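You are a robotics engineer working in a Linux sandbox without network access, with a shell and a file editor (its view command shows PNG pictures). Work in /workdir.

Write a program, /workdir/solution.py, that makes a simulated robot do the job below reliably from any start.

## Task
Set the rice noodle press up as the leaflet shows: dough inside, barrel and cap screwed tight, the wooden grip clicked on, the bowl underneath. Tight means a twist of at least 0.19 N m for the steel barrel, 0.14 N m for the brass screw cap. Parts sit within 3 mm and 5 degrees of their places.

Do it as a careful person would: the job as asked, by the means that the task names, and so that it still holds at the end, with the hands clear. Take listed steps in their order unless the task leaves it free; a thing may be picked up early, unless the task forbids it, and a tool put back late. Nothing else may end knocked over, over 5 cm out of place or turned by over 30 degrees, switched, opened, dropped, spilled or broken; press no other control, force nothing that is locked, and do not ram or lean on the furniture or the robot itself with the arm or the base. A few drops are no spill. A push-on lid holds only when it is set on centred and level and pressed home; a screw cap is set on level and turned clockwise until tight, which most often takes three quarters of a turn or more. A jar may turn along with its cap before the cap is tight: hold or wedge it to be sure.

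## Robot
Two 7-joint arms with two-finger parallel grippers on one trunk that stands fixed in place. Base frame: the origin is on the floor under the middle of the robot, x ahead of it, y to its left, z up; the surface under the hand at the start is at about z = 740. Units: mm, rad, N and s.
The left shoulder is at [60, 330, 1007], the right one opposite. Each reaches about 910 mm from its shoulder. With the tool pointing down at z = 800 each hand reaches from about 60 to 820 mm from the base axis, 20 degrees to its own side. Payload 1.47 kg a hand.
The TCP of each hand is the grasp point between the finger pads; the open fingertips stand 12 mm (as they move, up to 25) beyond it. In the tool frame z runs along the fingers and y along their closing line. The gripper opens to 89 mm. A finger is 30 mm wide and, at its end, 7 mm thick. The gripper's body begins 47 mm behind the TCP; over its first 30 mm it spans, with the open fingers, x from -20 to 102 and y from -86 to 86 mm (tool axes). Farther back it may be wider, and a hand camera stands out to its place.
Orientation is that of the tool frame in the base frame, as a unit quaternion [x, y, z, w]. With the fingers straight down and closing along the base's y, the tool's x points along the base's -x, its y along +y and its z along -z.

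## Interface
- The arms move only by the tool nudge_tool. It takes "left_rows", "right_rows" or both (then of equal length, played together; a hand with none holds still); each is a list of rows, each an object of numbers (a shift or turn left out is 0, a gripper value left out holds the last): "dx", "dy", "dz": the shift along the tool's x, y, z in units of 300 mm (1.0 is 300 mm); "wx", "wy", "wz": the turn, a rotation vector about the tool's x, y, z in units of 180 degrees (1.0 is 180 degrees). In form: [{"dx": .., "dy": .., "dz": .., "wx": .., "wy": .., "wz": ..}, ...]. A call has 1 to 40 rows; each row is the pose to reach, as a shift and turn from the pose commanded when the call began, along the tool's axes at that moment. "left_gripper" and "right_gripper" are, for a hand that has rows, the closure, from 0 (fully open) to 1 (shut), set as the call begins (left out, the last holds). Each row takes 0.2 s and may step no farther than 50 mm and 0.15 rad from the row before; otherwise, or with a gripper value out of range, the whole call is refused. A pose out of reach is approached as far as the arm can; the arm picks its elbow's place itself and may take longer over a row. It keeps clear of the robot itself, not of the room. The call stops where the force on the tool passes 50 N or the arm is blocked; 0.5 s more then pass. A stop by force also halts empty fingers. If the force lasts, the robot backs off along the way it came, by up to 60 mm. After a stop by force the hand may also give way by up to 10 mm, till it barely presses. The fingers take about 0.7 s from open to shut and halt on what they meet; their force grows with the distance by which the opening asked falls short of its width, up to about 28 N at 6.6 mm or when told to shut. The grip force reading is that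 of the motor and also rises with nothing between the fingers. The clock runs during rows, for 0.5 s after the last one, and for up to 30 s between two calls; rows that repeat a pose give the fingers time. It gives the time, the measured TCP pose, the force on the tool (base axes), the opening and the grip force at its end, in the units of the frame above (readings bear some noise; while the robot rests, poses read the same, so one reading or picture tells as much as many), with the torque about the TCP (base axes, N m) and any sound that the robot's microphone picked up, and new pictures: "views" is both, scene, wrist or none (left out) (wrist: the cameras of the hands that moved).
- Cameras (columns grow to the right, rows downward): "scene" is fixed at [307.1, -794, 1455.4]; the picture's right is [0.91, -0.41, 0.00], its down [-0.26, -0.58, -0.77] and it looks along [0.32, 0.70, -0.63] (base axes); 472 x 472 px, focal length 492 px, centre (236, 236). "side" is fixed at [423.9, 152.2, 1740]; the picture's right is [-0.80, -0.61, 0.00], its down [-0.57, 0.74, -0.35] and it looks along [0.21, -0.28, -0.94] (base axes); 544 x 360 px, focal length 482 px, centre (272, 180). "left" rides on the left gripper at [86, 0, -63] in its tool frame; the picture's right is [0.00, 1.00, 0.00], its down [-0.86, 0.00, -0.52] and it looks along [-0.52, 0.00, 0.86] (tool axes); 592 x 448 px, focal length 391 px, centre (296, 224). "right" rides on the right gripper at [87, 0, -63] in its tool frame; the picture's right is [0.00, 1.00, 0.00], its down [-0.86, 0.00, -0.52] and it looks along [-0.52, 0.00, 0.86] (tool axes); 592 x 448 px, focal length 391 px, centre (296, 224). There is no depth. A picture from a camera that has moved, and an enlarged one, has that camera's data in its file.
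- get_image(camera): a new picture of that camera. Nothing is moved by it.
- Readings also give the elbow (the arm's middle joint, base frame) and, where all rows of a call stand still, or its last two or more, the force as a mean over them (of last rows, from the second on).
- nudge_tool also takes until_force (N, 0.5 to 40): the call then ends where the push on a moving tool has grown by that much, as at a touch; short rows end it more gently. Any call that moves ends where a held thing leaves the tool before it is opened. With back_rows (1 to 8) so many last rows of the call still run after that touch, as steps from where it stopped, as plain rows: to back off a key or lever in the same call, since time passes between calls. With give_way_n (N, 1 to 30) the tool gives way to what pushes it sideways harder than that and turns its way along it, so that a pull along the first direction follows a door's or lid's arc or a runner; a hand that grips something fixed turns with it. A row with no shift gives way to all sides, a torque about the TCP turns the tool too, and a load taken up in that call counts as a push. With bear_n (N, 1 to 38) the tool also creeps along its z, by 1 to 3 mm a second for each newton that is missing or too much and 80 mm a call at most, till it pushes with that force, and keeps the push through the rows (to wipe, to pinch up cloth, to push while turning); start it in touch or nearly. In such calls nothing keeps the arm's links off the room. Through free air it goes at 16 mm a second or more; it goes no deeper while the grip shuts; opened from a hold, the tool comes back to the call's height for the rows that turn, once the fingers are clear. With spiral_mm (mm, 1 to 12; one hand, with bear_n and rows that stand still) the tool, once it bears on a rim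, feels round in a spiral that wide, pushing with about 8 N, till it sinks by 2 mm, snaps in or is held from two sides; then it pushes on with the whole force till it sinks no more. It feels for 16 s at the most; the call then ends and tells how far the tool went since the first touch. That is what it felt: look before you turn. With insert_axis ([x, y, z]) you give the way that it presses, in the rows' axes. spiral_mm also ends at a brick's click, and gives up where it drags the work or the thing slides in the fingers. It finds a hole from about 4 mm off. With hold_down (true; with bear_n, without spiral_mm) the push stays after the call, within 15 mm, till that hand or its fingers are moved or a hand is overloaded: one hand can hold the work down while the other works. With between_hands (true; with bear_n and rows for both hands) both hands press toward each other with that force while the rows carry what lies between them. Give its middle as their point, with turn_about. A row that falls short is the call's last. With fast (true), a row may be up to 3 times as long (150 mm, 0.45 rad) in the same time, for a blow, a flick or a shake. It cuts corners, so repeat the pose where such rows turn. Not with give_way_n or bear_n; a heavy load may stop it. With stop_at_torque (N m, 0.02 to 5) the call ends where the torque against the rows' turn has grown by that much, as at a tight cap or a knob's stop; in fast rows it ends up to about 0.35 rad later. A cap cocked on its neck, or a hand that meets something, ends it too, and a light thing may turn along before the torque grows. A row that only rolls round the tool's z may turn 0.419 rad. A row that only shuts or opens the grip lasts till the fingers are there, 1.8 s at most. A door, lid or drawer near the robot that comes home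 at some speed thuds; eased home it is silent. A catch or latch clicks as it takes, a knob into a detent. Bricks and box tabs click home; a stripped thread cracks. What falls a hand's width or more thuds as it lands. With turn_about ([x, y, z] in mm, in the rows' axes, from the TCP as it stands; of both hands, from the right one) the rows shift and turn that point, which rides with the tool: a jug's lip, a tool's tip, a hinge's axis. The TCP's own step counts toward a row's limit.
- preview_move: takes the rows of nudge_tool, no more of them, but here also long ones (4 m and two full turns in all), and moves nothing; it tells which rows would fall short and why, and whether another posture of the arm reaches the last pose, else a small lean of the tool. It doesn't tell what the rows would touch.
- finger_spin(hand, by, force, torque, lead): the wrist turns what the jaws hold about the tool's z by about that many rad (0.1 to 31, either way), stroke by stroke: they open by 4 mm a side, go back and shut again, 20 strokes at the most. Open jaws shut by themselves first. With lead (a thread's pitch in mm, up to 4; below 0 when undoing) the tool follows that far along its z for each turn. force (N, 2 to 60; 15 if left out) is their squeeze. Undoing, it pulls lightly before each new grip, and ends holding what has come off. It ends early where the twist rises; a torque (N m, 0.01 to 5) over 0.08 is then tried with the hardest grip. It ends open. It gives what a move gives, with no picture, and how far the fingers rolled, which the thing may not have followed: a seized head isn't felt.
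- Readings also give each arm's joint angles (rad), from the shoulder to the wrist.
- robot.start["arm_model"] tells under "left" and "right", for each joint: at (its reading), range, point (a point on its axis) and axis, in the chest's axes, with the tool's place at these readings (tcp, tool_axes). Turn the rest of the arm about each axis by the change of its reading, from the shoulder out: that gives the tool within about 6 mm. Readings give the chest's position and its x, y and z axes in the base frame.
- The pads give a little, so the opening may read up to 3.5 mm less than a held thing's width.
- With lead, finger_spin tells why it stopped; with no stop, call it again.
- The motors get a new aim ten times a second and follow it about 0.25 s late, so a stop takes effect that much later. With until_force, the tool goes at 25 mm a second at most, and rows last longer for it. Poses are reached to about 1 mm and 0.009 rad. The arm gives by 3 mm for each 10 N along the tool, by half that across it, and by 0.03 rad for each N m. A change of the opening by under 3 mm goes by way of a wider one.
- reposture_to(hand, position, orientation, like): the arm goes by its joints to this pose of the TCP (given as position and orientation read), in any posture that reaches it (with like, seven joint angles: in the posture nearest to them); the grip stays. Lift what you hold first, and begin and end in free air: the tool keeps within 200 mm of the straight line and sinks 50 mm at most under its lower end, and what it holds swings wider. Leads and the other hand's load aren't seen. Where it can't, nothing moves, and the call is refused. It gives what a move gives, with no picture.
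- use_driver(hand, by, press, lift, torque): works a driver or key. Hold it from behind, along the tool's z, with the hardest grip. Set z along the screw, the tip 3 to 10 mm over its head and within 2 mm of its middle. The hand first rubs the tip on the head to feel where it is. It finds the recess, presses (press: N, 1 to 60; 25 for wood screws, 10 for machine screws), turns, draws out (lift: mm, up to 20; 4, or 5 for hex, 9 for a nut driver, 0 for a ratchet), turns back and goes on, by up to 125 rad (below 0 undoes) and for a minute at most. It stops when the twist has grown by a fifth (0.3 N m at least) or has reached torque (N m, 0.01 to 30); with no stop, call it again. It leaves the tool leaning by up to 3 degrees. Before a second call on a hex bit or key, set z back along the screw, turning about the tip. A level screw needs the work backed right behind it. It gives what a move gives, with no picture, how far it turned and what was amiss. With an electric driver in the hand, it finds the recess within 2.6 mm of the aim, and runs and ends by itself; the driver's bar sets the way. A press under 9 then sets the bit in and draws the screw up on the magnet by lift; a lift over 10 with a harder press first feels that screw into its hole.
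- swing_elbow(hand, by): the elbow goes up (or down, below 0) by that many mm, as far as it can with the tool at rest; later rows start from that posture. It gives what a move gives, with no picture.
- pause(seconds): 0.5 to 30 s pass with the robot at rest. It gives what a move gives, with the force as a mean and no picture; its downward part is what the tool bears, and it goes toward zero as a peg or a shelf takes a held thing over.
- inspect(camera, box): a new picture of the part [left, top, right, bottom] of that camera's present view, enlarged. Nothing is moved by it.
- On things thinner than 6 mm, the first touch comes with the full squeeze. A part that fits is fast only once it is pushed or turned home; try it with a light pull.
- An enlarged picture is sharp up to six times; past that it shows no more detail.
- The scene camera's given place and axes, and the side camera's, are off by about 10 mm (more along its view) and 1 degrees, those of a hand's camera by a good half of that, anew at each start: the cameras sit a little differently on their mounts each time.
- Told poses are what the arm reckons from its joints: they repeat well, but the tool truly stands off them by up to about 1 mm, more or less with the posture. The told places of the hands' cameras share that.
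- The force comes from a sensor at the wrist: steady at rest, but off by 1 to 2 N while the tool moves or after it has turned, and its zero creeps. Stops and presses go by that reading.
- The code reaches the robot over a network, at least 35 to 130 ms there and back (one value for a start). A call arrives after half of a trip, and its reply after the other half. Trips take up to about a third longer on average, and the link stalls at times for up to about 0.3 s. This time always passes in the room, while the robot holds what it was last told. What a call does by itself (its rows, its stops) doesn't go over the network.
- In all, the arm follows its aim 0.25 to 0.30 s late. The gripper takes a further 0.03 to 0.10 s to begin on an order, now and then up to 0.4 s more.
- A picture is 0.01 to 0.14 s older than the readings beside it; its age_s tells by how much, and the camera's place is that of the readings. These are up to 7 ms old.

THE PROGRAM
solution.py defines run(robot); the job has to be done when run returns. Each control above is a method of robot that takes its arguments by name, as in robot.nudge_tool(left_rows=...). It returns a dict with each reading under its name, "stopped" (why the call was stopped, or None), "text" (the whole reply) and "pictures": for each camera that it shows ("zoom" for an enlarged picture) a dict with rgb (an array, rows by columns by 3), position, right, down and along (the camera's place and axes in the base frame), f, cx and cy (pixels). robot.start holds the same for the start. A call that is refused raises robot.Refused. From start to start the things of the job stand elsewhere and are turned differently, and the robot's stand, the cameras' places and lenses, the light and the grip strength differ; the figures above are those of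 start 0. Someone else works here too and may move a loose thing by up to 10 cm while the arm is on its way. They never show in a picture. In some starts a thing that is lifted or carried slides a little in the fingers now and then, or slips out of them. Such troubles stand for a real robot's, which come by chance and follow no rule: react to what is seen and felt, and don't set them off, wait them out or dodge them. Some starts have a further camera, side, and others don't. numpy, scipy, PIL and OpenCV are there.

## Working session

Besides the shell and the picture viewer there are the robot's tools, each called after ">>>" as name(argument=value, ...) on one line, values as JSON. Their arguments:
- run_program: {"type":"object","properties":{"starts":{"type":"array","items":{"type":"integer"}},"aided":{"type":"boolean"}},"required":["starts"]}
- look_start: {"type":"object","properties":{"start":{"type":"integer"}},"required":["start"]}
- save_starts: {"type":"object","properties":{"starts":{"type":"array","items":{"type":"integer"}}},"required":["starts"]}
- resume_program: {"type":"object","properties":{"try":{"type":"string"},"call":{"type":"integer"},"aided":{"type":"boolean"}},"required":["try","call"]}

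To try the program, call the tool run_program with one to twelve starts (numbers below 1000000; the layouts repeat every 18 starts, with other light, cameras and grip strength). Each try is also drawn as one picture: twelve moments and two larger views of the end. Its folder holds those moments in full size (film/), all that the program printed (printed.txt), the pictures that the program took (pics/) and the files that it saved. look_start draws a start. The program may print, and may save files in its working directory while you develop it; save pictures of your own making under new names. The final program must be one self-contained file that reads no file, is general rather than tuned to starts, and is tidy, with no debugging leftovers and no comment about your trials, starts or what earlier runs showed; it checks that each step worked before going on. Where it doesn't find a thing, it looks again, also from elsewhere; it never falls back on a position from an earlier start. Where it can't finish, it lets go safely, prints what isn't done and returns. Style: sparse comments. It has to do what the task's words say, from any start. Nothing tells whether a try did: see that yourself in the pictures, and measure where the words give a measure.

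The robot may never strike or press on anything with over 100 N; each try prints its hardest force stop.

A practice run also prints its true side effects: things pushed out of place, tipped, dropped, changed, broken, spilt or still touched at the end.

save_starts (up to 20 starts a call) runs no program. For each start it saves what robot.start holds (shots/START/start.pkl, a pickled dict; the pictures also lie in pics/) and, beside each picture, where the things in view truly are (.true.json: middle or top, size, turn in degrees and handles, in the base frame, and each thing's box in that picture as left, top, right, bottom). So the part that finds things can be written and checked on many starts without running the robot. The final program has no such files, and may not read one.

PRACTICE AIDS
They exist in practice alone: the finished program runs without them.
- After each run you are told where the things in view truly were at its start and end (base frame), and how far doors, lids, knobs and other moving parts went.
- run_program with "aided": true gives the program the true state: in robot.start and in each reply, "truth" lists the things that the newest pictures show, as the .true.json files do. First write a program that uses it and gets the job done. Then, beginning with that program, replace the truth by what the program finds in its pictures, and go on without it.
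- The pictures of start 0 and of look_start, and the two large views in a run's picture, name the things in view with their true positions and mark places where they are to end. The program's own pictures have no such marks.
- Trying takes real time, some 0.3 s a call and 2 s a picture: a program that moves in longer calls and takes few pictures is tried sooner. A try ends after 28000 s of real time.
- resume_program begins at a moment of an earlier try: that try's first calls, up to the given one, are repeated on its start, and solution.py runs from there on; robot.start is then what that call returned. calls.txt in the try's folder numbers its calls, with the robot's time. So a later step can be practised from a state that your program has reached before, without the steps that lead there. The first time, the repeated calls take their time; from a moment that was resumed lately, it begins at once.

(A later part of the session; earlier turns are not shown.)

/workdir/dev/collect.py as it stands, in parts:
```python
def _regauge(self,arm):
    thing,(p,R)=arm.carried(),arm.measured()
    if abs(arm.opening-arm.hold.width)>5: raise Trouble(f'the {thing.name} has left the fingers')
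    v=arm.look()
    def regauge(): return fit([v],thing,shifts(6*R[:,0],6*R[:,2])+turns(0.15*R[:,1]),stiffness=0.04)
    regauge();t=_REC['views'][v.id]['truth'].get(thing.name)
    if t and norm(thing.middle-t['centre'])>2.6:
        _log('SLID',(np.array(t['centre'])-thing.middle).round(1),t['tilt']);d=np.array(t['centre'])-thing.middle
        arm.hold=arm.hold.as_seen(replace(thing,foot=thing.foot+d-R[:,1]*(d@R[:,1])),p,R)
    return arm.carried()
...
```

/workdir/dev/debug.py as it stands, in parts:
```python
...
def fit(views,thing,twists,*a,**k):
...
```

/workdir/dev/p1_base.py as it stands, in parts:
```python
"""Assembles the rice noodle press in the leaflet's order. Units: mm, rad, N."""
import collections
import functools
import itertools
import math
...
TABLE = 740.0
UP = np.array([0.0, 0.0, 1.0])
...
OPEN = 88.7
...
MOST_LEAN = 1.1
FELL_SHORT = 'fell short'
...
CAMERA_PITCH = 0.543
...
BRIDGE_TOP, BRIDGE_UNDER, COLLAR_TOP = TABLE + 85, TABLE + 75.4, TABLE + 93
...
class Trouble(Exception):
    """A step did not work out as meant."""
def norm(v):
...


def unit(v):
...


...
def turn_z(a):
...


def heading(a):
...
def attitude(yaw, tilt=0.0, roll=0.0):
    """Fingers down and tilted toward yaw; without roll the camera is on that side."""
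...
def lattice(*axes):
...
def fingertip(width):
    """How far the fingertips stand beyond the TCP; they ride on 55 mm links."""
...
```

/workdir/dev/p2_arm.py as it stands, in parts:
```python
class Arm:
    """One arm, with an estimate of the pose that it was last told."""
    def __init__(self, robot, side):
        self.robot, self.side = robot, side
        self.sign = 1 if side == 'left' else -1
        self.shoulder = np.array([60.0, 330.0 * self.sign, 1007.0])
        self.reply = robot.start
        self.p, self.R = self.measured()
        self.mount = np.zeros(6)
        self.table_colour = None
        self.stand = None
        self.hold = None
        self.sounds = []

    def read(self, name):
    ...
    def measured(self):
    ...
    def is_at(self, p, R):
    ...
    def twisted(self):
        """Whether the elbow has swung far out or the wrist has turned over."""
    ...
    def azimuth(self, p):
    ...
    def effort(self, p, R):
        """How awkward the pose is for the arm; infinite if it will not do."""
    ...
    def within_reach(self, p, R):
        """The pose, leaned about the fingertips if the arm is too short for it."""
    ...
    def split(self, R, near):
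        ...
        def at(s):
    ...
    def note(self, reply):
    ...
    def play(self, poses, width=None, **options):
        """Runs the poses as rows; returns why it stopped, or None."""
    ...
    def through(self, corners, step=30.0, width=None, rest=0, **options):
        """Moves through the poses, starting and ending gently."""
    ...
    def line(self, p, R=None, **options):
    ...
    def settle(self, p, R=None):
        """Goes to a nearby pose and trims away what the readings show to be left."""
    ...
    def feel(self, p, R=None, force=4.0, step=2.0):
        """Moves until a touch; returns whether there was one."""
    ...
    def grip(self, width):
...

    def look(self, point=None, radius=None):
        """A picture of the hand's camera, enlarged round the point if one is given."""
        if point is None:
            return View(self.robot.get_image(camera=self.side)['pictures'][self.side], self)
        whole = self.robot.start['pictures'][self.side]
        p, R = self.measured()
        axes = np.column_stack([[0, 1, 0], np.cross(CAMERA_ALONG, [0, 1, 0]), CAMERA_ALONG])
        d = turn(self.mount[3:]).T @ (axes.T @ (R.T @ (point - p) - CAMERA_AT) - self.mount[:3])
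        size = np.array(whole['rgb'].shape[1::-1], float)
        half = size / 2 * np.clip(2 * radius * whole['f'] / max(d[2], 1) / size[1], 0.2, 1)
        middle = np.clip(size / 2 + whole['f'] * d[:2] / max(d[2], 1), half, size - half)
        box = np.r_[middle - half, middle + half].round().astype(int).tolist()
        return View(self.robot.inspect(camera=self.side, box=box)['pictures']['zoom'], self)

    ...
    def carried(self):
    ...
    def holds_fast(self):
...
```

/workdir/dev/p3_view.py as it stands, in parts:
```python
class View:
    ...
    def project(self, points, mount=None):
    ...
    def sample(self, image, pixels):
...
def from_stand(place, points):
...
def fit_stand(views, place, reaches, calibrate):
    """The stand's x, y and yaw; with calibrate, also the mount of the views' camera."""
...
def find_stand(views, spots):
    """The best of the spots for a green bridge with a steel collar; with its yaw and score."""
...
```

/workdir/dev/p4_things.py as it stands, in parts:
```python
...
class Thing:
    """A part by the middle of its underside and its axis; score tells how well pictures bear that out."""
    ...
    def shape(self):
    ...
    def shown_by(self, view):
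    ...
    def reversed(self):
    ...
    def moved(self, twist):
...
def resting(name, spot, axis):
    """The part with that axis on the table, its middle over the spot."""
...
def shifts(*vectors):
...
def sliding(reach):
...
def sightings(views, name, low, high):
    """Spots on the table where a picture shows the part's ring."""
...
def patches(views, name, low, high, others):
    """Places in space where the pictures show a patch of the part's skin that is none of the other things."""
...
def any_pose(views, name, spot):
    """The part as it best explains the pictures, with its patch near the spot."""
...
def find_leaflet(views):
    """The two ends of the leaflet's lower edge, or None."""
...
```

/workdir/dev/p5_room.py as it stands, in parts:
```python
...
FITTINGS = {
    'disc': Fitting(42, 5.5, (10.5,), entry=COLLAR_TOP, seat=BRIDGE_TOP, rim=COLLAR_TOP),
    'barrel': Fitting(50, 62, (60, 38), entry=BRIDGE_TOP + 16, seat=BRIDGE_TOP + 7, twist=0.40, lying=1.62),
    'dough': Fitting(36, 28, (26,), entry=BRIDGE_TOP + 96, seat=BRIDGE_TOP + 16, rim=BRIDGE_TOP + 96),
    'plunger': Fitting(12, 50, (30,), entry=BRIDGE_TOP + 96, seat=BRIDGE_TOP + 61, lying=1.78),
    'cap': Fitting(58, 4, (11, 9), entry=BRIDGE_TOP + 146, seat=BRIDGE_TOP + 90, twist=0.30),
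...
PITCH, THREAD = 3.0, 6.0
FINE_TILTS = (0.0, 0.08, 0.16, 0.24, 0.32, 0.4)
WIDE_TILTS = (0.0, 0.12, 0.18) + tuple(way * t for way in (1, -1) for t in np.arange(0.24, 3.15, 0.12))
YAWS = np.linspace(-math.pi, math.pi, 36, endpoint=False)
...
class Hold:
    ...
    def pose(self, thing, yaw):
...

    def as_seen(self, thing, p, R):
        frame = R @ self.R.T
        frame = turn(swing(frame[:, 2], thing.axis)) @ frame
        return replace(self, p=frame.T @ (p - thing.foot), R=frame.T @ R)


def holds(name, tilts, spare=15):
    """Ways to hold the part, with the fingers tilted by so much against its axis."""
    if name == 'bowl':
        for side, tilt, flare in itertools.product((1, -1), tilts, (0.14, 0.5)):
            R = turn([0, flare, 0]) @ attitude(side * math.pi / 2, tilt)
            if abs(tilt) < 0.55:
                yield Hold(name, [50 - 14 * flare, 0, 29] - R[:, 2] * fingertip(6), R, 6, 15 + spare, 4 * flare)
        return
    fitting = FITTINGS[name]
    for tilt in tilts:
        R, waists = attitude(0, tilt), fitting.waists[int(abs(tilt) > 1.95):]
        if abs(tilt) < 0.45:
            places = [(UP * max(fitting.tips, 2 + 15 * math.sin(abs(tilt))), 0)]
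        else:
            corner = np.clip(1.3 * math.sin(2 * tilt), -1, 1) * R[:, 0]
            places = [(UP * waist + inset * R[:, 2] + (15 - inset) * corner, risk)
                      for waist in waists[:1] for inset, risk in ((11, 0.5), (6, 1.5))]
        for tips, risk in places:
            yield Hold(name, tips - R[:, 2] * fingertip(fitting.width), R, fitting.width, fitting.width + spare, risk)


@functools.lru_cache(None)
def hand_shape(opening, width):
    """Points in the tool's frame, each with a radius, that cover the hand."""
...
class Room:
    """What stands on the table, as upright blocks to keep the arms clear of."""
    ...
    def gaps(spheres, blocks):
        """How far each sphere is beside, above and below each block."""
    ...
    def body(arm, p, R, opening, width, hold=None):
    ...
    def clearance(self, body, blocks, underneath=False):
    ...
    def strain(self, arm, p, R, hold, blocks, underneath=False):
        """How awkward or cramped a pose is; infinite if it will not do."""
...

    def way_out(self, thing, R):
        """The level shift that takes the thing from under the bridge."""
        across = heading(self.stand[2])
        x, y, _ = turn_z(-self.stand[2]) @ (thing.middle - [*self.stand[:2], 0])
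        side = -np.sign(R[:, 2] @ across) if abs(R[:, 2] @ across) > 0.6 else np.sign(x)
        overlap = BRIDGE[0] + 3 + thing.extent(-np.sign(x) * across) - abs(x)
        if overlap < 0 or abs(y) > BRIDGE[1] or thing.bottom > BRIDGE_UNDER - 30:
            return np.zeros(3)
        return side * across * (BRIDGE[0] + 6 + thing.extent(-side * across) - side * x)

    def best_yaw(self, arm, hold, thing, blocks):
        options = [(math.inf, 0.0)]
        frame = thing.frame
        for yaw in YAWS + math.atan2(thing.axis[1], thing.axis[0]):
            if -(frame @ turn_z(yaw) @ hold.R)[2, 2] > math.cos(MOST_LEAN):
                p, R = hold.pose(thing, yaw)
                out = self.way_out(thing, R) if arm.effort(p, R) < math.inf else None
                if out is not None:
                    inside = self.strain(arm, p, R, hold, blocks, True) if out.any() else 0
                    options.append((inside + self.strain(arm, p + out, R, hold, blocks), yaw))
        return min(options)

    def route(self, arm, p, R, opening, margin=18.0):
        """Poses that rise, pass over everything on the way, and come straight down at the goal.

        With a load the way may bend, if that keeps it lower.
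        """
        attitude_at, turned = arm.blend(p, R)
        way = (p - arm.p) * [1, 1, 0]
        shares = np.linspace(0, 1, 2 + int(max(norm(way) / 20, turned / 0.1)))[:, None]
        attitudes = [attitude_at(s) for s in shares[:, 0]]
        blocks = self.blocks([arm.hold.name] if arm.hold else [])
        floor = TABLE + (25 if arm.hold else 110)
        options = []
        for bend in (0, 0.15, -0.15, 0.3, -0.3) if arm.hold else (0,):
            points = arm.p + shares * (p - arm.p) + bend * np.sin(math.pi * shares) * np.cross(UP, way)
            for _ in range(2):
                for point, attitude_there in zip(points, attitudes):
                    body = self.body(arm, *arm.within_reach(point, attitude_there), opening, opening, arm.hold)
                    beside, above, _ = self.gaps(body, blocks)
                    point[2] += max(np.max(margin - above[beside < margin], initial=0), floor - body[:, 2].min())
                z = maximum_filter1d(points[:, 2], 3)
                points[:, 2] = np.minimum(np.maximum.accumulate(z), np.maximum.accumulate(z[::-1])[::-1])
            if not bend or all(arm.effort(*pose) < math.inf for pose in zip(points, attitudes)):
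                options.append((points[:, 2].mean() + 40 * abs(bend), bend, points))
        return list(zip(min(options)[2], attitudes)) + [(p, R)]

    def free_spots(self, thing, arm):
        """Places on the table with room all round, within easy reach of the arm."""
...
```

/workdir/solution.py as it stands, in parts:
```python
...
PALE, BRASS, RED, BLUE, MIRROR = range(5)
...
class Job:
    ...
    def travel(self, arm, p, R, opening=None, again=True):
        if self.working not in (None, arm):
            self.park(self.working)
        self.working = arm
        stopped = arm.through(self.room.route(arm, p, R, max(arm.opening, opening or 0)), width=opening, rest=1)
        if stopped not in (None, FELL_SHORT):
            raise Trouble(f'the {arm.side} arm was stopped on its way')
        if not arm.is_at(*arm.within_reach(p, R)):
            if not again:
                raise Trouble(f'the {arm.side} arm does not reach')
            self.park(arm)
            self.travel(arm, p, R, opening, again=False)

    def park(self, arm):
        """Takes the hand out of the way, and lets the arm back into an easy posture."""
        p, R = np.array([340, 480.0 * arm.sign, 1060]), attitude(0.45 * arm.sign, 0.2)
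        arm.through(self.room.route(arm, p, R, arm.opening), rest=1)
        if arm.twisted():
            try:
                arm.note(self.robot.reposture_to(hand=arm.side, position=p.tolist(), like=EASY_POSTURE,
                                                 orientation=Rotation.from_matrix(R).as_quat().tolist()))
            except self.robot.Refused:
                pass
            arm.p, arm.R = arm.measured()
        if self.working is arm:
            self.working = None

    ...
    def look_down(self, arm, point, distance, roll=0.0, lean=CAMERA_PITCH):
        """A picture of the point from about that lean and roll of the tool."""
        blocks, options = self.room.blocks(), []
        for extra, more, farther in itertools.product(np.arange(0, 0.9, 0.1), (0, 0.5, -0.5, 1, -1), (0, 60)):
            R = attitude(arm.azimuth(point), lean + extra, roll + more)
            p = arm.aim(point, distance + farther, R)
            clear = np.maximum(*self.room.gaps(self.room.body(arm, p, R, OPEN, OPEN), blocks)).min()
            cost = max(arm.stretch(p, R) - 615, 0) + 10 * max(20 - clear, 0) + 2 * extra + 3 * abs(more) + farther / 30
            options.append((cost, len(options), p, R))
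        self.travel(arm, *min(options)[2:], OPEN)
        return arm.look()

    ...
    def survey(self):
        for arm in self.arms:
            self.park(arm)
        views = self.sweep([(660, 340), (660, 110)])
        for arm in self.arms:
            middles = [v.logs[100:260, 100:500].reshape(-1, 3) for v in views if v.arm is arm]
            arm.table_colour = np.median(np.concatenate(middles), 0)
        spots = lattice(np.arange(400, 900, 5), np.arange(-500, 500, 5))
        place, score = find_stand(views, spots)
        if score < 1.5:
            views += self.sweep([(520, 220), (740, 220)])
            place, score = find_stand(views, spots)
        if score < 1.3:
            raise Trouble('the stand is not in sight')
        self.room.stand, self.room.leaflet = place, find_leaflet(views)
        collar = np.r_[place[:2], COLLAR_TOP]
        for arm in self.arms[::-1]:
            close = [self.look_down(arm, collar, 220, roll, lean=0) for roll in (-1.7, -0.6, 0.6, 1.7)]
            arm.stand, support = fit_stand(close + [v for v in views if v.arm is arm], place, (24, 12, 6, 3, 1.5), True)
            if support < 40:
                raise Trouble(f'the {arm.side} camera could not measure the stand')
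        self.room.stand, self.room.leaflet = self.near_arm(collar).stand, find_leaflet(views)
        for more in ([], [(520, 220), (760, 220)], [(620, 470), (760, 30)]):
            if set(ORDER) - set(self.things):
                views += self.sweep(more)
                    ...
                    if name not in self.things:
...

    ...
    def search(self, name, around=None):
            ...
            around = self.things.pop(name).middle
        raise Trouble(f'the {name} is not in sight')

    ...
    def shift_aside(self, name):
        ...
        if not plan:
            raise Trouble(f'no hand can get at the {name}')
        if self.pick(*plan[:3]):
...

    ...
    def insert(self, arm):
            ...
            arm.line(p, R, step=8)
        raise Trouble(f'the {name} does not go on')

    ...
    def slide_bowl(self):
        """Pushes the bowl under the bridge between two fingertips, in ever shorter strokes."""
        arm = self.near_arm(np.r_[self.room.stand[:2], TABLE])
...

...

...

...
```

```bash
cd /workdir; cp -r dev /tmp/dev_bak2
python3 - <<'P'
import re
p='dev/p5_room.py';s=open(p).read()
s=s.replace('''def holds(name, tilts, spare=15):''','''Plan = collections.namedtuple('Plan', 'cost arm hold start start_yaw goal goal_yaw')


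def holds(name, tilts, spare=15):''')
s=s.replace('''@functools.lru_cache(None)
def hand_shape''','''def rise(p, R, level):
    """The shift between the fingers, as steep as may be, that takes their tips up to that level."""
    way = UP - R[2, 1] * R[:, 1]
    return way * max(level - (p + 20 * R[:, 2])[2], 0) / way[2]


@functools.lru_cache(None)
def hand_shape''')
s=s.replace('''    def way_out(self, thing, R):''','''    def beside(self, point, without):
        blocks = self.blocks(without)
        return self.gaps(np.r_[point, 0][None], blocks)[0][0], blocks[:, 6]

    def lowered(self, thing, most=math.inf):
        """The thing at rest on whatever is under its middle, if that is no farther than most."""
        beside, tops = self.beside(thing.middle, [thing.name])
        gap = thing.bottom - np.max(tops[(beside <= 0) & (tops < thing.middle[2])], initial=TABLE)
        return replace(thing, foot=thing.foot - gap * UP) if abs(gap) < most else thing

    def way_out(self, thing, R):''')
old=s[s.index("    def best_yaw"):s.index("    def route")]
new='''    def best_yaw(self, arm, hold, thing, blocks):
        options = [(math.inf, 0.0)]
        frame = thing.frame
        for yaw in YAWS + math.atan2(thing.axis[1], thing.axis[0]):
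            if -(frame @ turn_z(yaw) @ hold.R)[2, 2] > math.cos(MOST_LEAN):
                p, R = hold.pose(thing, yaw)
                cost = arm.effort(p, R)
                if cost < math.inf:
                    out = self.way_out(thing, R)
                    cost = self.strain(arm, p + out, R, hold, blocks) + 4 * R[2, 1] ** 2
                    if out.any():
                        cost += self.strain(arm, p, R, hold, blocks, abs(out @ R[:, 1]) < 6)
                options.append((cost, yaw))
        return min(options)

    def plan(self, arms, thing, goals, tilts=WIDE_TILTS, gone=(), tower=COLLAR_TOP):
        """The easiest way to take the thing to one of the goals, or None."""
        here, there = self.blocks([thing.name, *gone], tower), self.blocks([thing.name, *gone])
        starts = [thing, thing.reversed()] if thing.name in EITHER_WAY_UP and not thing.standing else [thing]
        best = Plan(math.inf, *[None] * 6)
        for spare in (15, 8) if goals else ():
            for start, arm, hold in itertools.product(starts, arms, holds(thing.name, tilts, spare)):
                picking, start_yaw = self.best_yaw(arm, hold, start, here)
                for rank, goal in enumerate(goals):
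                    cost = picking + hold.risk + 0.3 * rank
                    if cost < best.cost:
                        placing, goal_yaw = self.best_yaw(arm, hold, goal, there)
                        if cost + 2 * placing < best.cost:
                            best = Plan(cost + 2 * placing, arm, hold, start, start_yaw, goal, goal_yaw)
            if best.arm:
                return best
        return None

'''
s=s.replace(old,new)
open(p,'w').write(s)
p='dev/p2_arm.py';s=open(p).read()
s=s.replace("        self.hold = None\n","        self.hold = None\n        self.origin = None\n",1)
open(p,'w').write(s)
P
cat > dev/p6_job.py <<'E'
ORDER = ('disc', 'barrel', 'dough', 'plunger', 'cap', 'grip', 'bowl')
LAID_IN = ('disc', 'dough', 'plunger')
TABLE_AREA = (330, -600), (1000, 600)
SURE = 0.5
EASY_POSTURE = [-0.5, -0.8, 0.0, 2.3, 0.0, 1.3, 0.0]


class Job:
    def __init__(self, robot):
        self.robot = robot
        self.arms = [Arm(robot, side) for side in ('left', 'right')]
        self.room = Room()
        self.things = self.room.things
        self.astray = set()
        self.placed = set()
        self.working = None

    # Moving

    def travel(self, arm, p, R, opening=None, again=True):
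        if self.working not in (None, arm):
            self.park(self.working)
        self.working = arm
        stopped = arm.through(self.room.route(arm, p, R, max(arm.opening, opening or 0)), width=opening, rest=1)
        if stopped not in (None, FELL_SHORT):
            raise Trouble(f'the {arm.side} arm was stopped on its way')
        if not arm.is_at(*arm.within_reach(p, R)):
            if not again:
                raise Trouble(f'the {arm.side} arm does not reach')
            self.park(arm)
            self.travel(arm, p, R, opening, again=False)

    def park(self, arm):
        """Takes the hand out of the way, and lets the arm back into an easy posture."""
        p, R = np.array([340, 480.0 * arm.sign, 1060]), attitude(0.45 * arm.sign, 0.2)
        if arm.through(self.room.route(arm, p, R, arm.opening), rest=1) not in (None, FELL_SHORT):
            self.working = arm
            raise Trouble(f'the {arm.side} arm was stopped on its way back')
        if arm.twisted():
            with contextlib.suppress(self.robot.Refused):
                arm.note(self.robot.reposture_to(hand=arm.side, position=p.tolist(), like=EASY_POSTURE,
                                                 orientation=Rotation.from_matrix(R).as_quat().tolist()))
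            arm.p, arm.R = arm.measured()
        if self.working is arm and not arm.hold:
            self.working = None

    def near_arm(self, point):
        return min(self.arms, key=lambda arm: norm(point - arm.shoulder) - 10 * (arm is self.working))

    def press_arm(self):
        return self.near_arm(np.r_[self.room.stand[:2], TABLE])

    def look_down(self, arm, point, distance, roll=0.0, lean=CAMERA_PITCH):
        """A picture of the point from about that lean and roll of the tool."""
        blocks, options = self.room.blocks(), []
        for extra, more, farther in itertools.product(np.arange(-6, 10) / 10, (0, 0.5, -0.5, 1, -1), (0, 60, 120)):
            R = attitude(arm.azimuth(point), lean + extra, roll + more)
            p = arm.aim(point, distance + farther, R)
            cost = arm.effort(p, R) + 2 * abs(extra) + 3 * abs(more) + farther / 30
            if cost < math.inf and self.room.clearance(self.room.body(arm, p, R, OPEN, OPEN), blocks) > 20:
                options.append((cost, len(options), p, R))
        if not options:
            raise Trouble(f'the {arm.side} camera cannot get a view')
        self.travel(arm, *min(options)[2:], OPEN)
        return arm.look()

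    # Finding

    def sweep(self, spots):
        views, R = [], attitude(0, CAMERA_PITCH)
        for arm in self.arms:
            for x, y in spots:
                self.travel(arm, arm.aim(np.array([x, y * arm.sign, TABLE]), 480, R), R, OPEN)
                views.append(arm.look())
        return views

    def survey(self):
        for arm in self.arms:
            self.park(arm)
        views = self.sweep([(660, 340), (660, 110)])
        for arm in self.arms:
            middles = [v.logs[100:260, 100:500].reshape(-1, 3) for v in views if v.arm is arm]
            arm.table_colour = np.median(np.concatenate(middles), 0)
        spots = lattice(np.arange(400, 900, 5), np.arange(-500, 500, 5))
        place, score = find_stand(views, spots)
        if score < 1.5:
            views += self.sweep([(520, 220), (740, 220)])
            place, score = find_stand(views, spots)
        if score < 1.3:
            raise Trouble('the stand is not in sight')
        self.room.stand, self.room.leaflet = place, find_leaflet(views)
        collar = np.r_[place[:2], COLLAR_TOP]
        for arm in self.arms[::-1]:
            close = [self.look_down(arm, collar, 220, roll, lean=0) for roll in (-1.7, -0.6, 0.6, 1.7)]
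            arm.stand, support = fit_stand(close + [v for v in views if v.arm is arm], place, (24, 12, 6, 3, 1.5), True)
            if support < 40:
                raise Trouble(f'the {arm.side} camera could not measure the stand')
        self.room.stand, self.room.leaflet = self.press_arm().stand, find_leaflet(views)
        for name in ('plate', 'bowl', 'cap', 'disc', 'grip', 'barrel', 'plunger', 'dough'):
            for thing in self.upright(views, name, *TABLE_AREA):
                self.things[name] = thing
            if name not in self.things or self.things[name].score < SURE or name == 'dough':
                self.astray.add(name)

    def upright(self, views, name, low, high):
        """The best match, if there is any, for the part standing on the table within those bounds."""
        spots = [s for s in sightings(views, name, low, high) if self.room.beside(s, [name, 'plate'])[0].min() > 4]
        return sorted((fit(views, Thing(name, s, UP), sliding(10), 4) for s in spots), key=lambda t: -t.score)[:1]

    def leads(self, name):
        """Places to look for a part: where it was last, then wherever a sweep of the table suggests."""
        if name in self.things:
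            last = self.things[name].middle
            yield np.r_[last[:2], min(last[2], TABLE + 45)]
            if last[2] > BRIDGE_TOP + 45:
                yield last
        views = self.sweep([(540, 340), (740, 340), (740, 90), (540, 90)])
        yield from (t.middle for t in self.upright(views, name, *TABLE_AREA) if t.score > SURE)
        yield from patches(views, name, *TABLE_AREA, functools.partial(self.room.outlines, name))[:4]

    def examine(self, name, spot):
        """The best match for the part in pictures of the spot from four sides; notes what else has moved."""
        arm, bounds = self.near_arm(spot), (spot - 150, spot + 150)
        views = [self.look_down(arm, spot, 270, *side) for side in ((1.5, 0.1), (0, 0.1), (-1.5, 0.1), (0, 0.9))]
        for other in self.things.values():
            showing = [v for v in views if other.name not in self.placed and other.shown_by(v)]
            if len(showing) > 2 and fit(showing, other, sliding(4), 3).score < 0.5 * other.score:
                self.astray.add(other.name)
        spots = patches(views, name, *bounds, functools.partial(self.room.outlines, name))
        found = [any_pose(views, name, s) for s in spots[:3]] + self.upright(views, name, *bounds)
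        return max(found, key=lambda t: t.merit, default=None)

    def search(self, name):
        """Finds a part afresh, however it lies; returns whether it did."""
        if name in LAID_IN and self.placed == set(ORDER[:ORDER.index(name)]) and self.seated(name):
            self.note_placed(name)
            return True
        for spot in self.leads(name):
            for _ in range(3):
                try:
                    found = self.examine(name, spot)
                except Trouble:
                    break
                if not found or found.merit < 12:
                    break
                if norm(found.middle - spot) > 50:
                    spot = found.middle
                elif found.merit > 32 and found.score > 0.35:
                    self.things[name] = self.room.lowered(found, 4)
                    self.astray.discard(name)
                    return True
                else:
                    break
        self.things.pop(name, None)
        self.astray.discard(name)
        return False

    def verify(self, view, thing, reach, least):
        """The thing where the picture shows it, which has to be near where it is thought to be."""
        if not thing.shown_by(view):
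            return thing
        seen = fit([view], thing, sliding(reach) if thing.standing else shifts(*view.pose()[1].T[:2] * reach))
        if seen.score < (least if thing.standing else least / 2) or norm(seen.foot - thing.foot) > 0.75 * reach:
            self.astray.add(thing.name)
            raise Trouble(f'the {thing.name} is not where it was')
        return seen

    # Handling

    def pick(self, plan):
        arm, hold, thing = plan.arm, plan.hold, plan.start
        if arm.twisted():
            self.park(arm)
        p, R = hold.pose(thing, plan.start_yaw)
        self.room.failed.append((arm, p, R))
        out, up = self.room.way_out(thing, R), rise(p, R, thing.top + 30)
        side = out * (abs(out @ R[:, 1]) < 6)
        self.travel(arm, p + side + up, R, hold.opening)
        seen = self.verify(arm.look(thing.middle, thing.shape.radius + 50), thing, 10, SURE)
        p = p + seen.foot - thing.foot
        arm.line(p + side + up, R)
        try:
            if any(arm.feel(q + 4 * unit(up), R, force=6, step=5) for q in [p + side] + [p] * side.any()):
                raise Trouble(f'something is in the way to the {thing.name}')
            arm.settle(p, R)
            if thing.name != 'bowl':
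                seen = self.verify(arm.look(), seen, 6, 0.3)
            if abs(arm.grip(0) - hold.width) > 5:
                raise Trouble(f'the fingers missed the {thing.name}')
        except Trouble:
            self.astray.add(thing.name)
            arm.grip(hold.opening)
            arm.through([(np.r_[(p + side)[:2], arm.p[2]], R)] * side.any() + [(p + side + up, R)], step=12)
            raise
        self.room.failed.pop()
        arm.hold = hold.as_seen(seen, *arm.measured())
        arm.origin = p + out, R
        if out.any() and arm.feel(p + out + 2 * UP, R, force=10, step=5):
            arm.origin = arm.p, R
            raise Trouble(f'the {thing.name} is caught under the bridge')

    def let_go(self, arm):
        arm.grip(0)
        if not arm.holds_fast():
            raise Trouble(f'the {arm.hold.name} has left the fingers')
        thing = self.things[arm.hold.name] = arm.carried()
        arm.grip(arm.hold.opening)
        arm.hold = None
        return thing

    def set_down(self, arm, p, R):
        """Sets down what the hand holds, which rests when the tool is at that pose."""
        self.travel(arm, p + 20 * UP, R)
        arm.feel(p - 6 * UP, R, force=3)
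        thing = self.let_go(arm)
        arm.line(arm.p + rise(arm.p, R, thing.top + 30), step=15)
        if thing.lean > 0.15:
            self.astray.add(thing.name)
        else:
            thing = self.room.lowered(replace(thing, axis=UP))
            self.things[thing.name] = self.verify(arm.look(), thing, 12, SURE)

    def move(self, plan):
        self.pick(plan)
        self.set_down(plan.arm, *plan.arm.hold.pose(plan.goal, plan.goal_yaw))

    def onward(self, thing):
        """The plan that takes a standing part to the press, or the bowl to the lane before it; or None."""
        name = thing.name
        if name == 'bowl':
            lane = Thing(name, from_stand(self.room.stand, np.array([-130, 0, TABLE])), UP)
            return self.room.plan(self.arms, thing, [lane])
        if not thing.standing:
            return None
        goal = self.above_press(name, self.press_arm())
        return self.room.plan(self.arms, thing, [goal], FINE_TILTS, ORDER[:ORDER.index(name)], FITTINGS[name].entry)

    def staging(self, thing):
        """The plan that stands the part where it can be taken onward, or else lays it down to that end."""
        name, plan = thing.name, functools.partial(self.room.plan, self.arms)
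        goals = [resting(name, spot, UP) for spot in self.room.free_spots(thing, self.press_arm())]
        goals = [goal for goal in goals if self.onward(goal)]
        direct = plan(thing, goals)
        if direct or name == 'bowl':
            return direct
        lean = FITTINGS[name].lying
        halfway = [(resting(name, goal.foot, heading(a) * math.sin(lean) + UP * math.cos(lean)), goal)
                   for goal in goals[:2] for a in np.arange(8) * math.pi / 4]
        return plan(thing, [lying for lying, goal in halfway if plan(lying, [goal])])

    def ready(self, name):
        """The onward plan of a part, after whatever moves it takes to make one possible."""
        for _ in range(6):
            self.restore()
            if name not in self.things and not self.search(name):
                raise Trouble(f'the {name} is not in sight')
            if name in self.placed:
                return None
            thing = self.things[name]
            plan = self.onward(thing)
            if plan:
                return plan
            others = [self.things[n] for n in ORDER if n in self.things and n not in self.placed]
            others.sort(key=lambda t: norm(t.middle - thing.middle))
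            plan = next(filter(None, (self.staging(t) for t in others if norm(t.middle - thing.middle) < 130)), None)
            if not plan:
                break
            self.move(plan)
        raise Trouble(f'no hand can get at the {name}')

    def free_hand(self):
        """Puts back what a hand still holds, or notes that it has fallen."""
        arm = self.working
        if arm and arm.hold:
            arm.grip(0)
            if arm.holds_fast():
                self.set_down(arm, *arm.origin)
            else:
                self.things[arm.hold.name] = self.room.lowered(arm.carried())
                self.astray.add(arm.hold.name)
                arm.hold = None
                arm.line(arm.p + 40 * UP, step=15)

    def restore(self):
        """Gets the hands free and the parts' places known again after a mishap."""
        self.free_hand()
        for name in (ORDER + ('plate',)) * 2:
            if name in self.astray:
                self.search(name)

    # The press

    def above_press(self, name, arm):
        return Thing(name, np.r_[arm.stand[:2], FITTINGS[name].entry + 16], UP)

    def note_placed(self, name):
        self.things[name] = Thing(name, np.r_[self.room.stand[:2], FITTINGS[name].seat], UP)
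        self.placed.add(name)
        self.astray.discard(name)

    def regauge(self, arm):
        """Sees whether the part has slid down in the fingers; returns the height of its underside."""
        thing = arm.carried()
        if not arm.holds_fast():
            raise Trouble(f'the {thing.name} has left the fingers')
        seen = fit([arm.look()], thing, shifts(10 * UP), stiffness=0.04)
        if seen.score > 0.3 and seen.foot[2] < thing.foot[2] - 2:
            arm.hold = arm.hold.as_seen(seen, *arm.measured())
        return arm.carried().foot[2]

    def insert(self, arm, yaw):
        name = arm.hold.name
        fitting, goal = FITTINGS[name], self.above_press(name, arm)
        self.travel(arm, *arm.hold.pose(goal, yaw))
        for _ in range(3):
            self.regauge(arm)
            p, R = arm.hold.pose(goal, yaw)
            arm.settle(p, R)
            arm.sounds.clear()
            lowest_tip = (p + fingertip(fitting.width) * R[:, 2])[2] - 12 * abs(R[2, 0])
            drop = min(goal.foot[2] - fitting.seat + 3, lowest_tip - fitting.rim - 1)
            home = max(fitting.seat, goal.foot[2] - drop) + 2.5
            arm.feel(p - drop * UP, R)
            if arm.carried().foot[2] > home and self.regauge(arm) > home:
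                arm.play([(arm.p, arm.R)] * 2, bear_n=9, spiral_mm=4, insert_axis=(-UP @ arm.R).tolist())
            if self.regauge(arm) < home + 3 * (name == 'grip') and (name != 'grip' or self.click(arm)):
                self.let_go(arm)
                self.note_placed(name)
                return
            arm.line(p, R, step=8)
        raise Trouble(f'the {name} does not go on')

    def click(self, arm):
        """Presses the grip home; returns whether its catch was heard."""
        for force in (8, 16, 24):
            arm.feel(arm.p - force * 0.4 * UP, force=force, step=1)
            if any(word in sound for sound in arm.sounds for word in ('snap', 'click')):
                return True
        return False

    def screw(self, name):
        """Turns a part tight; takes it off its thread again if it does not run down as it should."""
        arm, fitting = self.press_arm(), FITTINGS[name]
        thing = Thing(name, np.r_[arm.stand[:2], fitting.seat], UP)
        hold = next(holds(name, [0.0]))
        p, R = hold.pose(thing, arm.split(arm.R, 0)[3])
        if norm(arm.p - p) > 30:
            p, R = hold.pose(thing, arm.azimuth(thing.foot))
            self.travel(arm, p + rise(p, R, max(fitting.entry, thing.top) + 20), R, hold.opening)
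            if arm.feel(p + 3 * UP, R, force=6, step=5):
                raise Trouble(f'something is in the way to the {name}')
        arm.settle(p, R)
        reply = arm.spin(by=18, torque=fitting.twist, lead=PITCH)
        tight = 'torque asked for' in str(reply['stopped']) and abs(reply['fingers rolled']) > 9
        if not tight:
            arm.spin(by=-20, lead=-PITCH)
        arm.grip(hold.opening)
        return tight

    def seated(self, name):
        """Whether pictures show the part at its place in the press."""
        arm = self.press_arm()
        thing = Thing(name, np.r_[arm.stand[:2], FITTINGS[name].seat], UP)
        if name == 'dough':
            view = self.look_down(arm, thing.at(80), 170)
            floor = view.project(thing.foot + 10 * heading(YAWS))
            return view.sample(view.skins, floor)[:, BRASS].mean() < 0.3
        if name == 'plunger':
            thing = Thing('rod', thing.at(45), UP)
        views = [self.look_down(arm, thing.at(thing.shape.height), 170, roll, 0.3) for roll in (0.8, -0.8)]
        seen = fit(views, thing, shifts(8 * UP))
        return abs(seen.foot[2] - thing.foot[2]) < 3 and seen.score > 0.2

    def fit_part(self, name):
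        if name not in self.placed:
            plan = self.ready(name)
            if plan:
                self.pick(plan)
                self.insert(plan.arm, plan.goal_yaw)
        if not (self.screw(name) if FITTINGS[name].twist else self.seated(name)):
            self.placed.remove(name)
            self.astray.add(name)
            raise Trouble(f'the {name} is not seated')

    def place_bowl(self, name):
        self.restore()
        bowl = self.things.get(name)
        x, y, _ = turn_z(-self.room.stand[2]) @ (bowl.foot - [*self.room.stand[:2], 0]) if bowl else (0, 99, 0)
        if math.hypot(x, y) > 2:
            if not (abs(y) < 12 and -170 < x < -3 * abs(y) and bowl.standing):
                self.move(self.ready(name))
            self.slide_bowl()
        arm = self.press_arm()
        views = [self.look_down(arm, np.r_[arm.stand[:2], TABLE + 45], 330, roll, 0.3) for roll in (1.2, -1.2)]
        bowl = self.things[name] = fit(views, self.things[name], sliding(6))
        if bowl.score < 0.3:
            self.astray.add(name)
        if bowl.score < 0.3 or norm(bowl.foot[:2] - arm.stand[:2]) > 2:
            raise Trouble('the bowl is not under the outlet')

    def slide_bowl(self):
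        """Pushes the bowl under the bridge between two fingertips, in ever shorter strokes."""
        arm = self.press_arm()
        target, R = np.r_[arm.stand[:2], TABLE], attitude(arm.stand[2], 0.8)
        ahead = heading(arm.stand[2])

        def pushing(centre):
            return centre - 39 * ahead + 32 * UP - fingertip(56) * R[:, 2] - 15 * R[:, 0]

        bowl = self.things['bowl']
        back = pushing(bowl.foot - max(30, 110 + (bowl.foot - target) @ ahead) * ahead)
        self.travel(arm, back + 60 * UP, R, 56)
        self.verify(arm.look(), bowl, 10, 0.3)
        self.astray.add('bowl')
        if arm.feel(back, force=6, step=5):
            raise Trouble('something is in the way to the bowl')
        lag = 0 * ahead
        try:
            for short in (60, 12, 3, 0, 0):
                aim = target - short * ahead
                if (aim - bowl.foot) @ ahead < 0 < short:
                    continue
                if arm.feel(pushing(aim + lag - 4 * ahead), force=12, step=5):
                    raise Trouble('the bowl does not slide')
                arm.settle(pushing(aim + lag), R)
                arm.line(pushing(aim - 30 * ahead), step=10)
                bowl = self.things['bowl'] = self.verify(arm.look(), replace(bowl, foot=aim), 10, 0.3)
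                if norm(bowl.foot - target) < 1.2:
                    break
                if short < 60:
                    lag = lag + np.clip(aim - bowl.foot, -3, 3)
        finally:
            arm.line(back, step=15)
        self.astray.discard('bowl')

    def persist(self, step, *arguments):
        """Runs a step till it works, or till the same thing has gone wrong too often."""
        mishaps = collections.Counter()
        while True:
            try:
                return step(*arguments)
            except (Trouble, self.robot.Refused) as trouble:
                mishaps[str(trouble)] += 1
                if mishaps[str(trouble)] > 3 or sum(mishaps.values()) > 10:
                    raise Trouble(trouble) from trouble

    def withdraw(self):
        """Leaves both hands empty and clear of the work."""
        with contextlib.suppress(Trouble):
            self.persist(self.free_hand)
        arm = self.working
        if arm and arm.hold:
            arm.feel(arm.p - UP * (arm.carried().bottom - TABLE + 5), force=3, step=5)
            arm.grip(arm.hold.opening)
            arm.hold = None
        if arm:
            self.park(arm)


def run(robot):
    job = Job(robot)
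    left = list(ORDER)
    try:
        job.persist(job.survey)
        for name in ORDER[2:-1]:
            # What the growing press would put out of reach is fetched beforehand.
            with contextlib.suppress(Trouble):
                job.persist(job.ready, name)
        for name in ORDER:
            job.persist(job.place_bowl if name == 'bowl' else job.fit_part, name)
            left.remove(name)
    except Trouble as trouble:
        print(f'Not done: {", ".join(left)} ({trouble}).')
    with contextlib.suppress(Trouble):
        job.persist(job.withdraw)
E
python3 - <<'P'
p='/workdir/dev/p1_base.py';s=open(p).read()
s=s.replace("import collections\n","import collections\nimport contextlib\n");open(p,'w').write(s)
p='/workdir/dev/p2_arm.py';s=open(p).read()
s=s.replace('''    def look(self, point=None''','''    def spin(self, **options):
        reply = self.note(self.robot.finger_spin(hand=self.side, force=22, **options))
        self.p, self.R = self.measured()
        return reply

    def look(self, point=None''');open(p,'w').write(s)
p='/workdir/dev/p5_room.py';s=open(p).read()
s=s.replace('''    def as_seen(self, thing, p, R):
        frame = R @ self.R.T
''','''    def as_seen(self, thing, p, R):
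        """The hold on a thing seen there, which the closing fingers have centred between them."""
        if self.name != 'bowl':
            y = R[:, 1]
            axis = unit(thing.axis - (thing.axis @ y) * y)
            middle = thing.middle - ((thing.middle - p) @ y) * y
            thing = replace(thing, foot=middle - axis * thing.shape.height / 2, axis=axis)
        frame = R @ self.R.T
''');open(p,'w').write(s)
P
```

```text
(no output)
```

```bash
cd /workdir; wc -l dev/p*.py; grep -n "def \|^class " dev/p6_job.py | head -60; grep -n "def plan\|def rise\|def lowered\|def beside\|centred between" dev/p5_room.py; grep -n "def spin\|origin" dev/p2_arm.py
```

```text
   87 dev/p1_base.py
  195 dev/p2_arm.py
  164 dev/p3_view.py
  303 dev/p4_things.py
  279 dev/p5_room.py
  475 dev/p6_job.py
 1503 total
8:class Job:
9:    def __init__(self, robot):
20:    def travel(self, arm, p, R, opening=None, again=True):
33:    def park(self, arm):
47:    def near_arm(self, point):
50:    def press_arm(self):
53:    def look_down(self, arm, point, distance, roll=0.0, lean=CAMERA_PITCH):
69:    def sweep(self, spots):
77:    def survey(self):
105:    def upright(self, views, name, low, high):
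110:    def leads(self, name):
121:    def examine(self, name, spot):
133:    def search(self, name):
158:    def verify(self, view, thing, reach, least):
170:    def pick(self, plan):
202:    def let_go(self, arm):
211:    def set_down(self, arm, p, R):
223:    def move(self, plan):
227:    def onward(self, thing):
238:    def staging(self, thing):
251:    def ready(self, name):
271:    def free_hand(self):
284:    def restore(self):
293:    def above_press(self, name, arm):
296:    def note_placed(self, name):
301:    def regauge(self, arm):
311:    def insert(self, arm, yaw):
333:    def click(self, arm):
341:    def screw(self, name):
360:    def seated(self, name):
374:    def fit_part(self, name):
385:    def place_bowl(self, name):
401:    def slide_bowl(self):
407:        def pushing(centre):
436:    def persist(self, step, *arguments):
447:    def withdraw(self):
460:def run(robot):
51:        """The hold on a thing seen there, which the closing fingers have centred between them."""
86:def rise(p, R, level):
190:    def beside(self, point, without):
194:    def lowered(self, thing, most=math.inf):
225:    def plan(self, arms, thing, goals, tilts=WIDE_TILTS, gone=(), tower=COLLAR_TOP):
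14:        self.origin = None
166:    def spin(self, **options):
```

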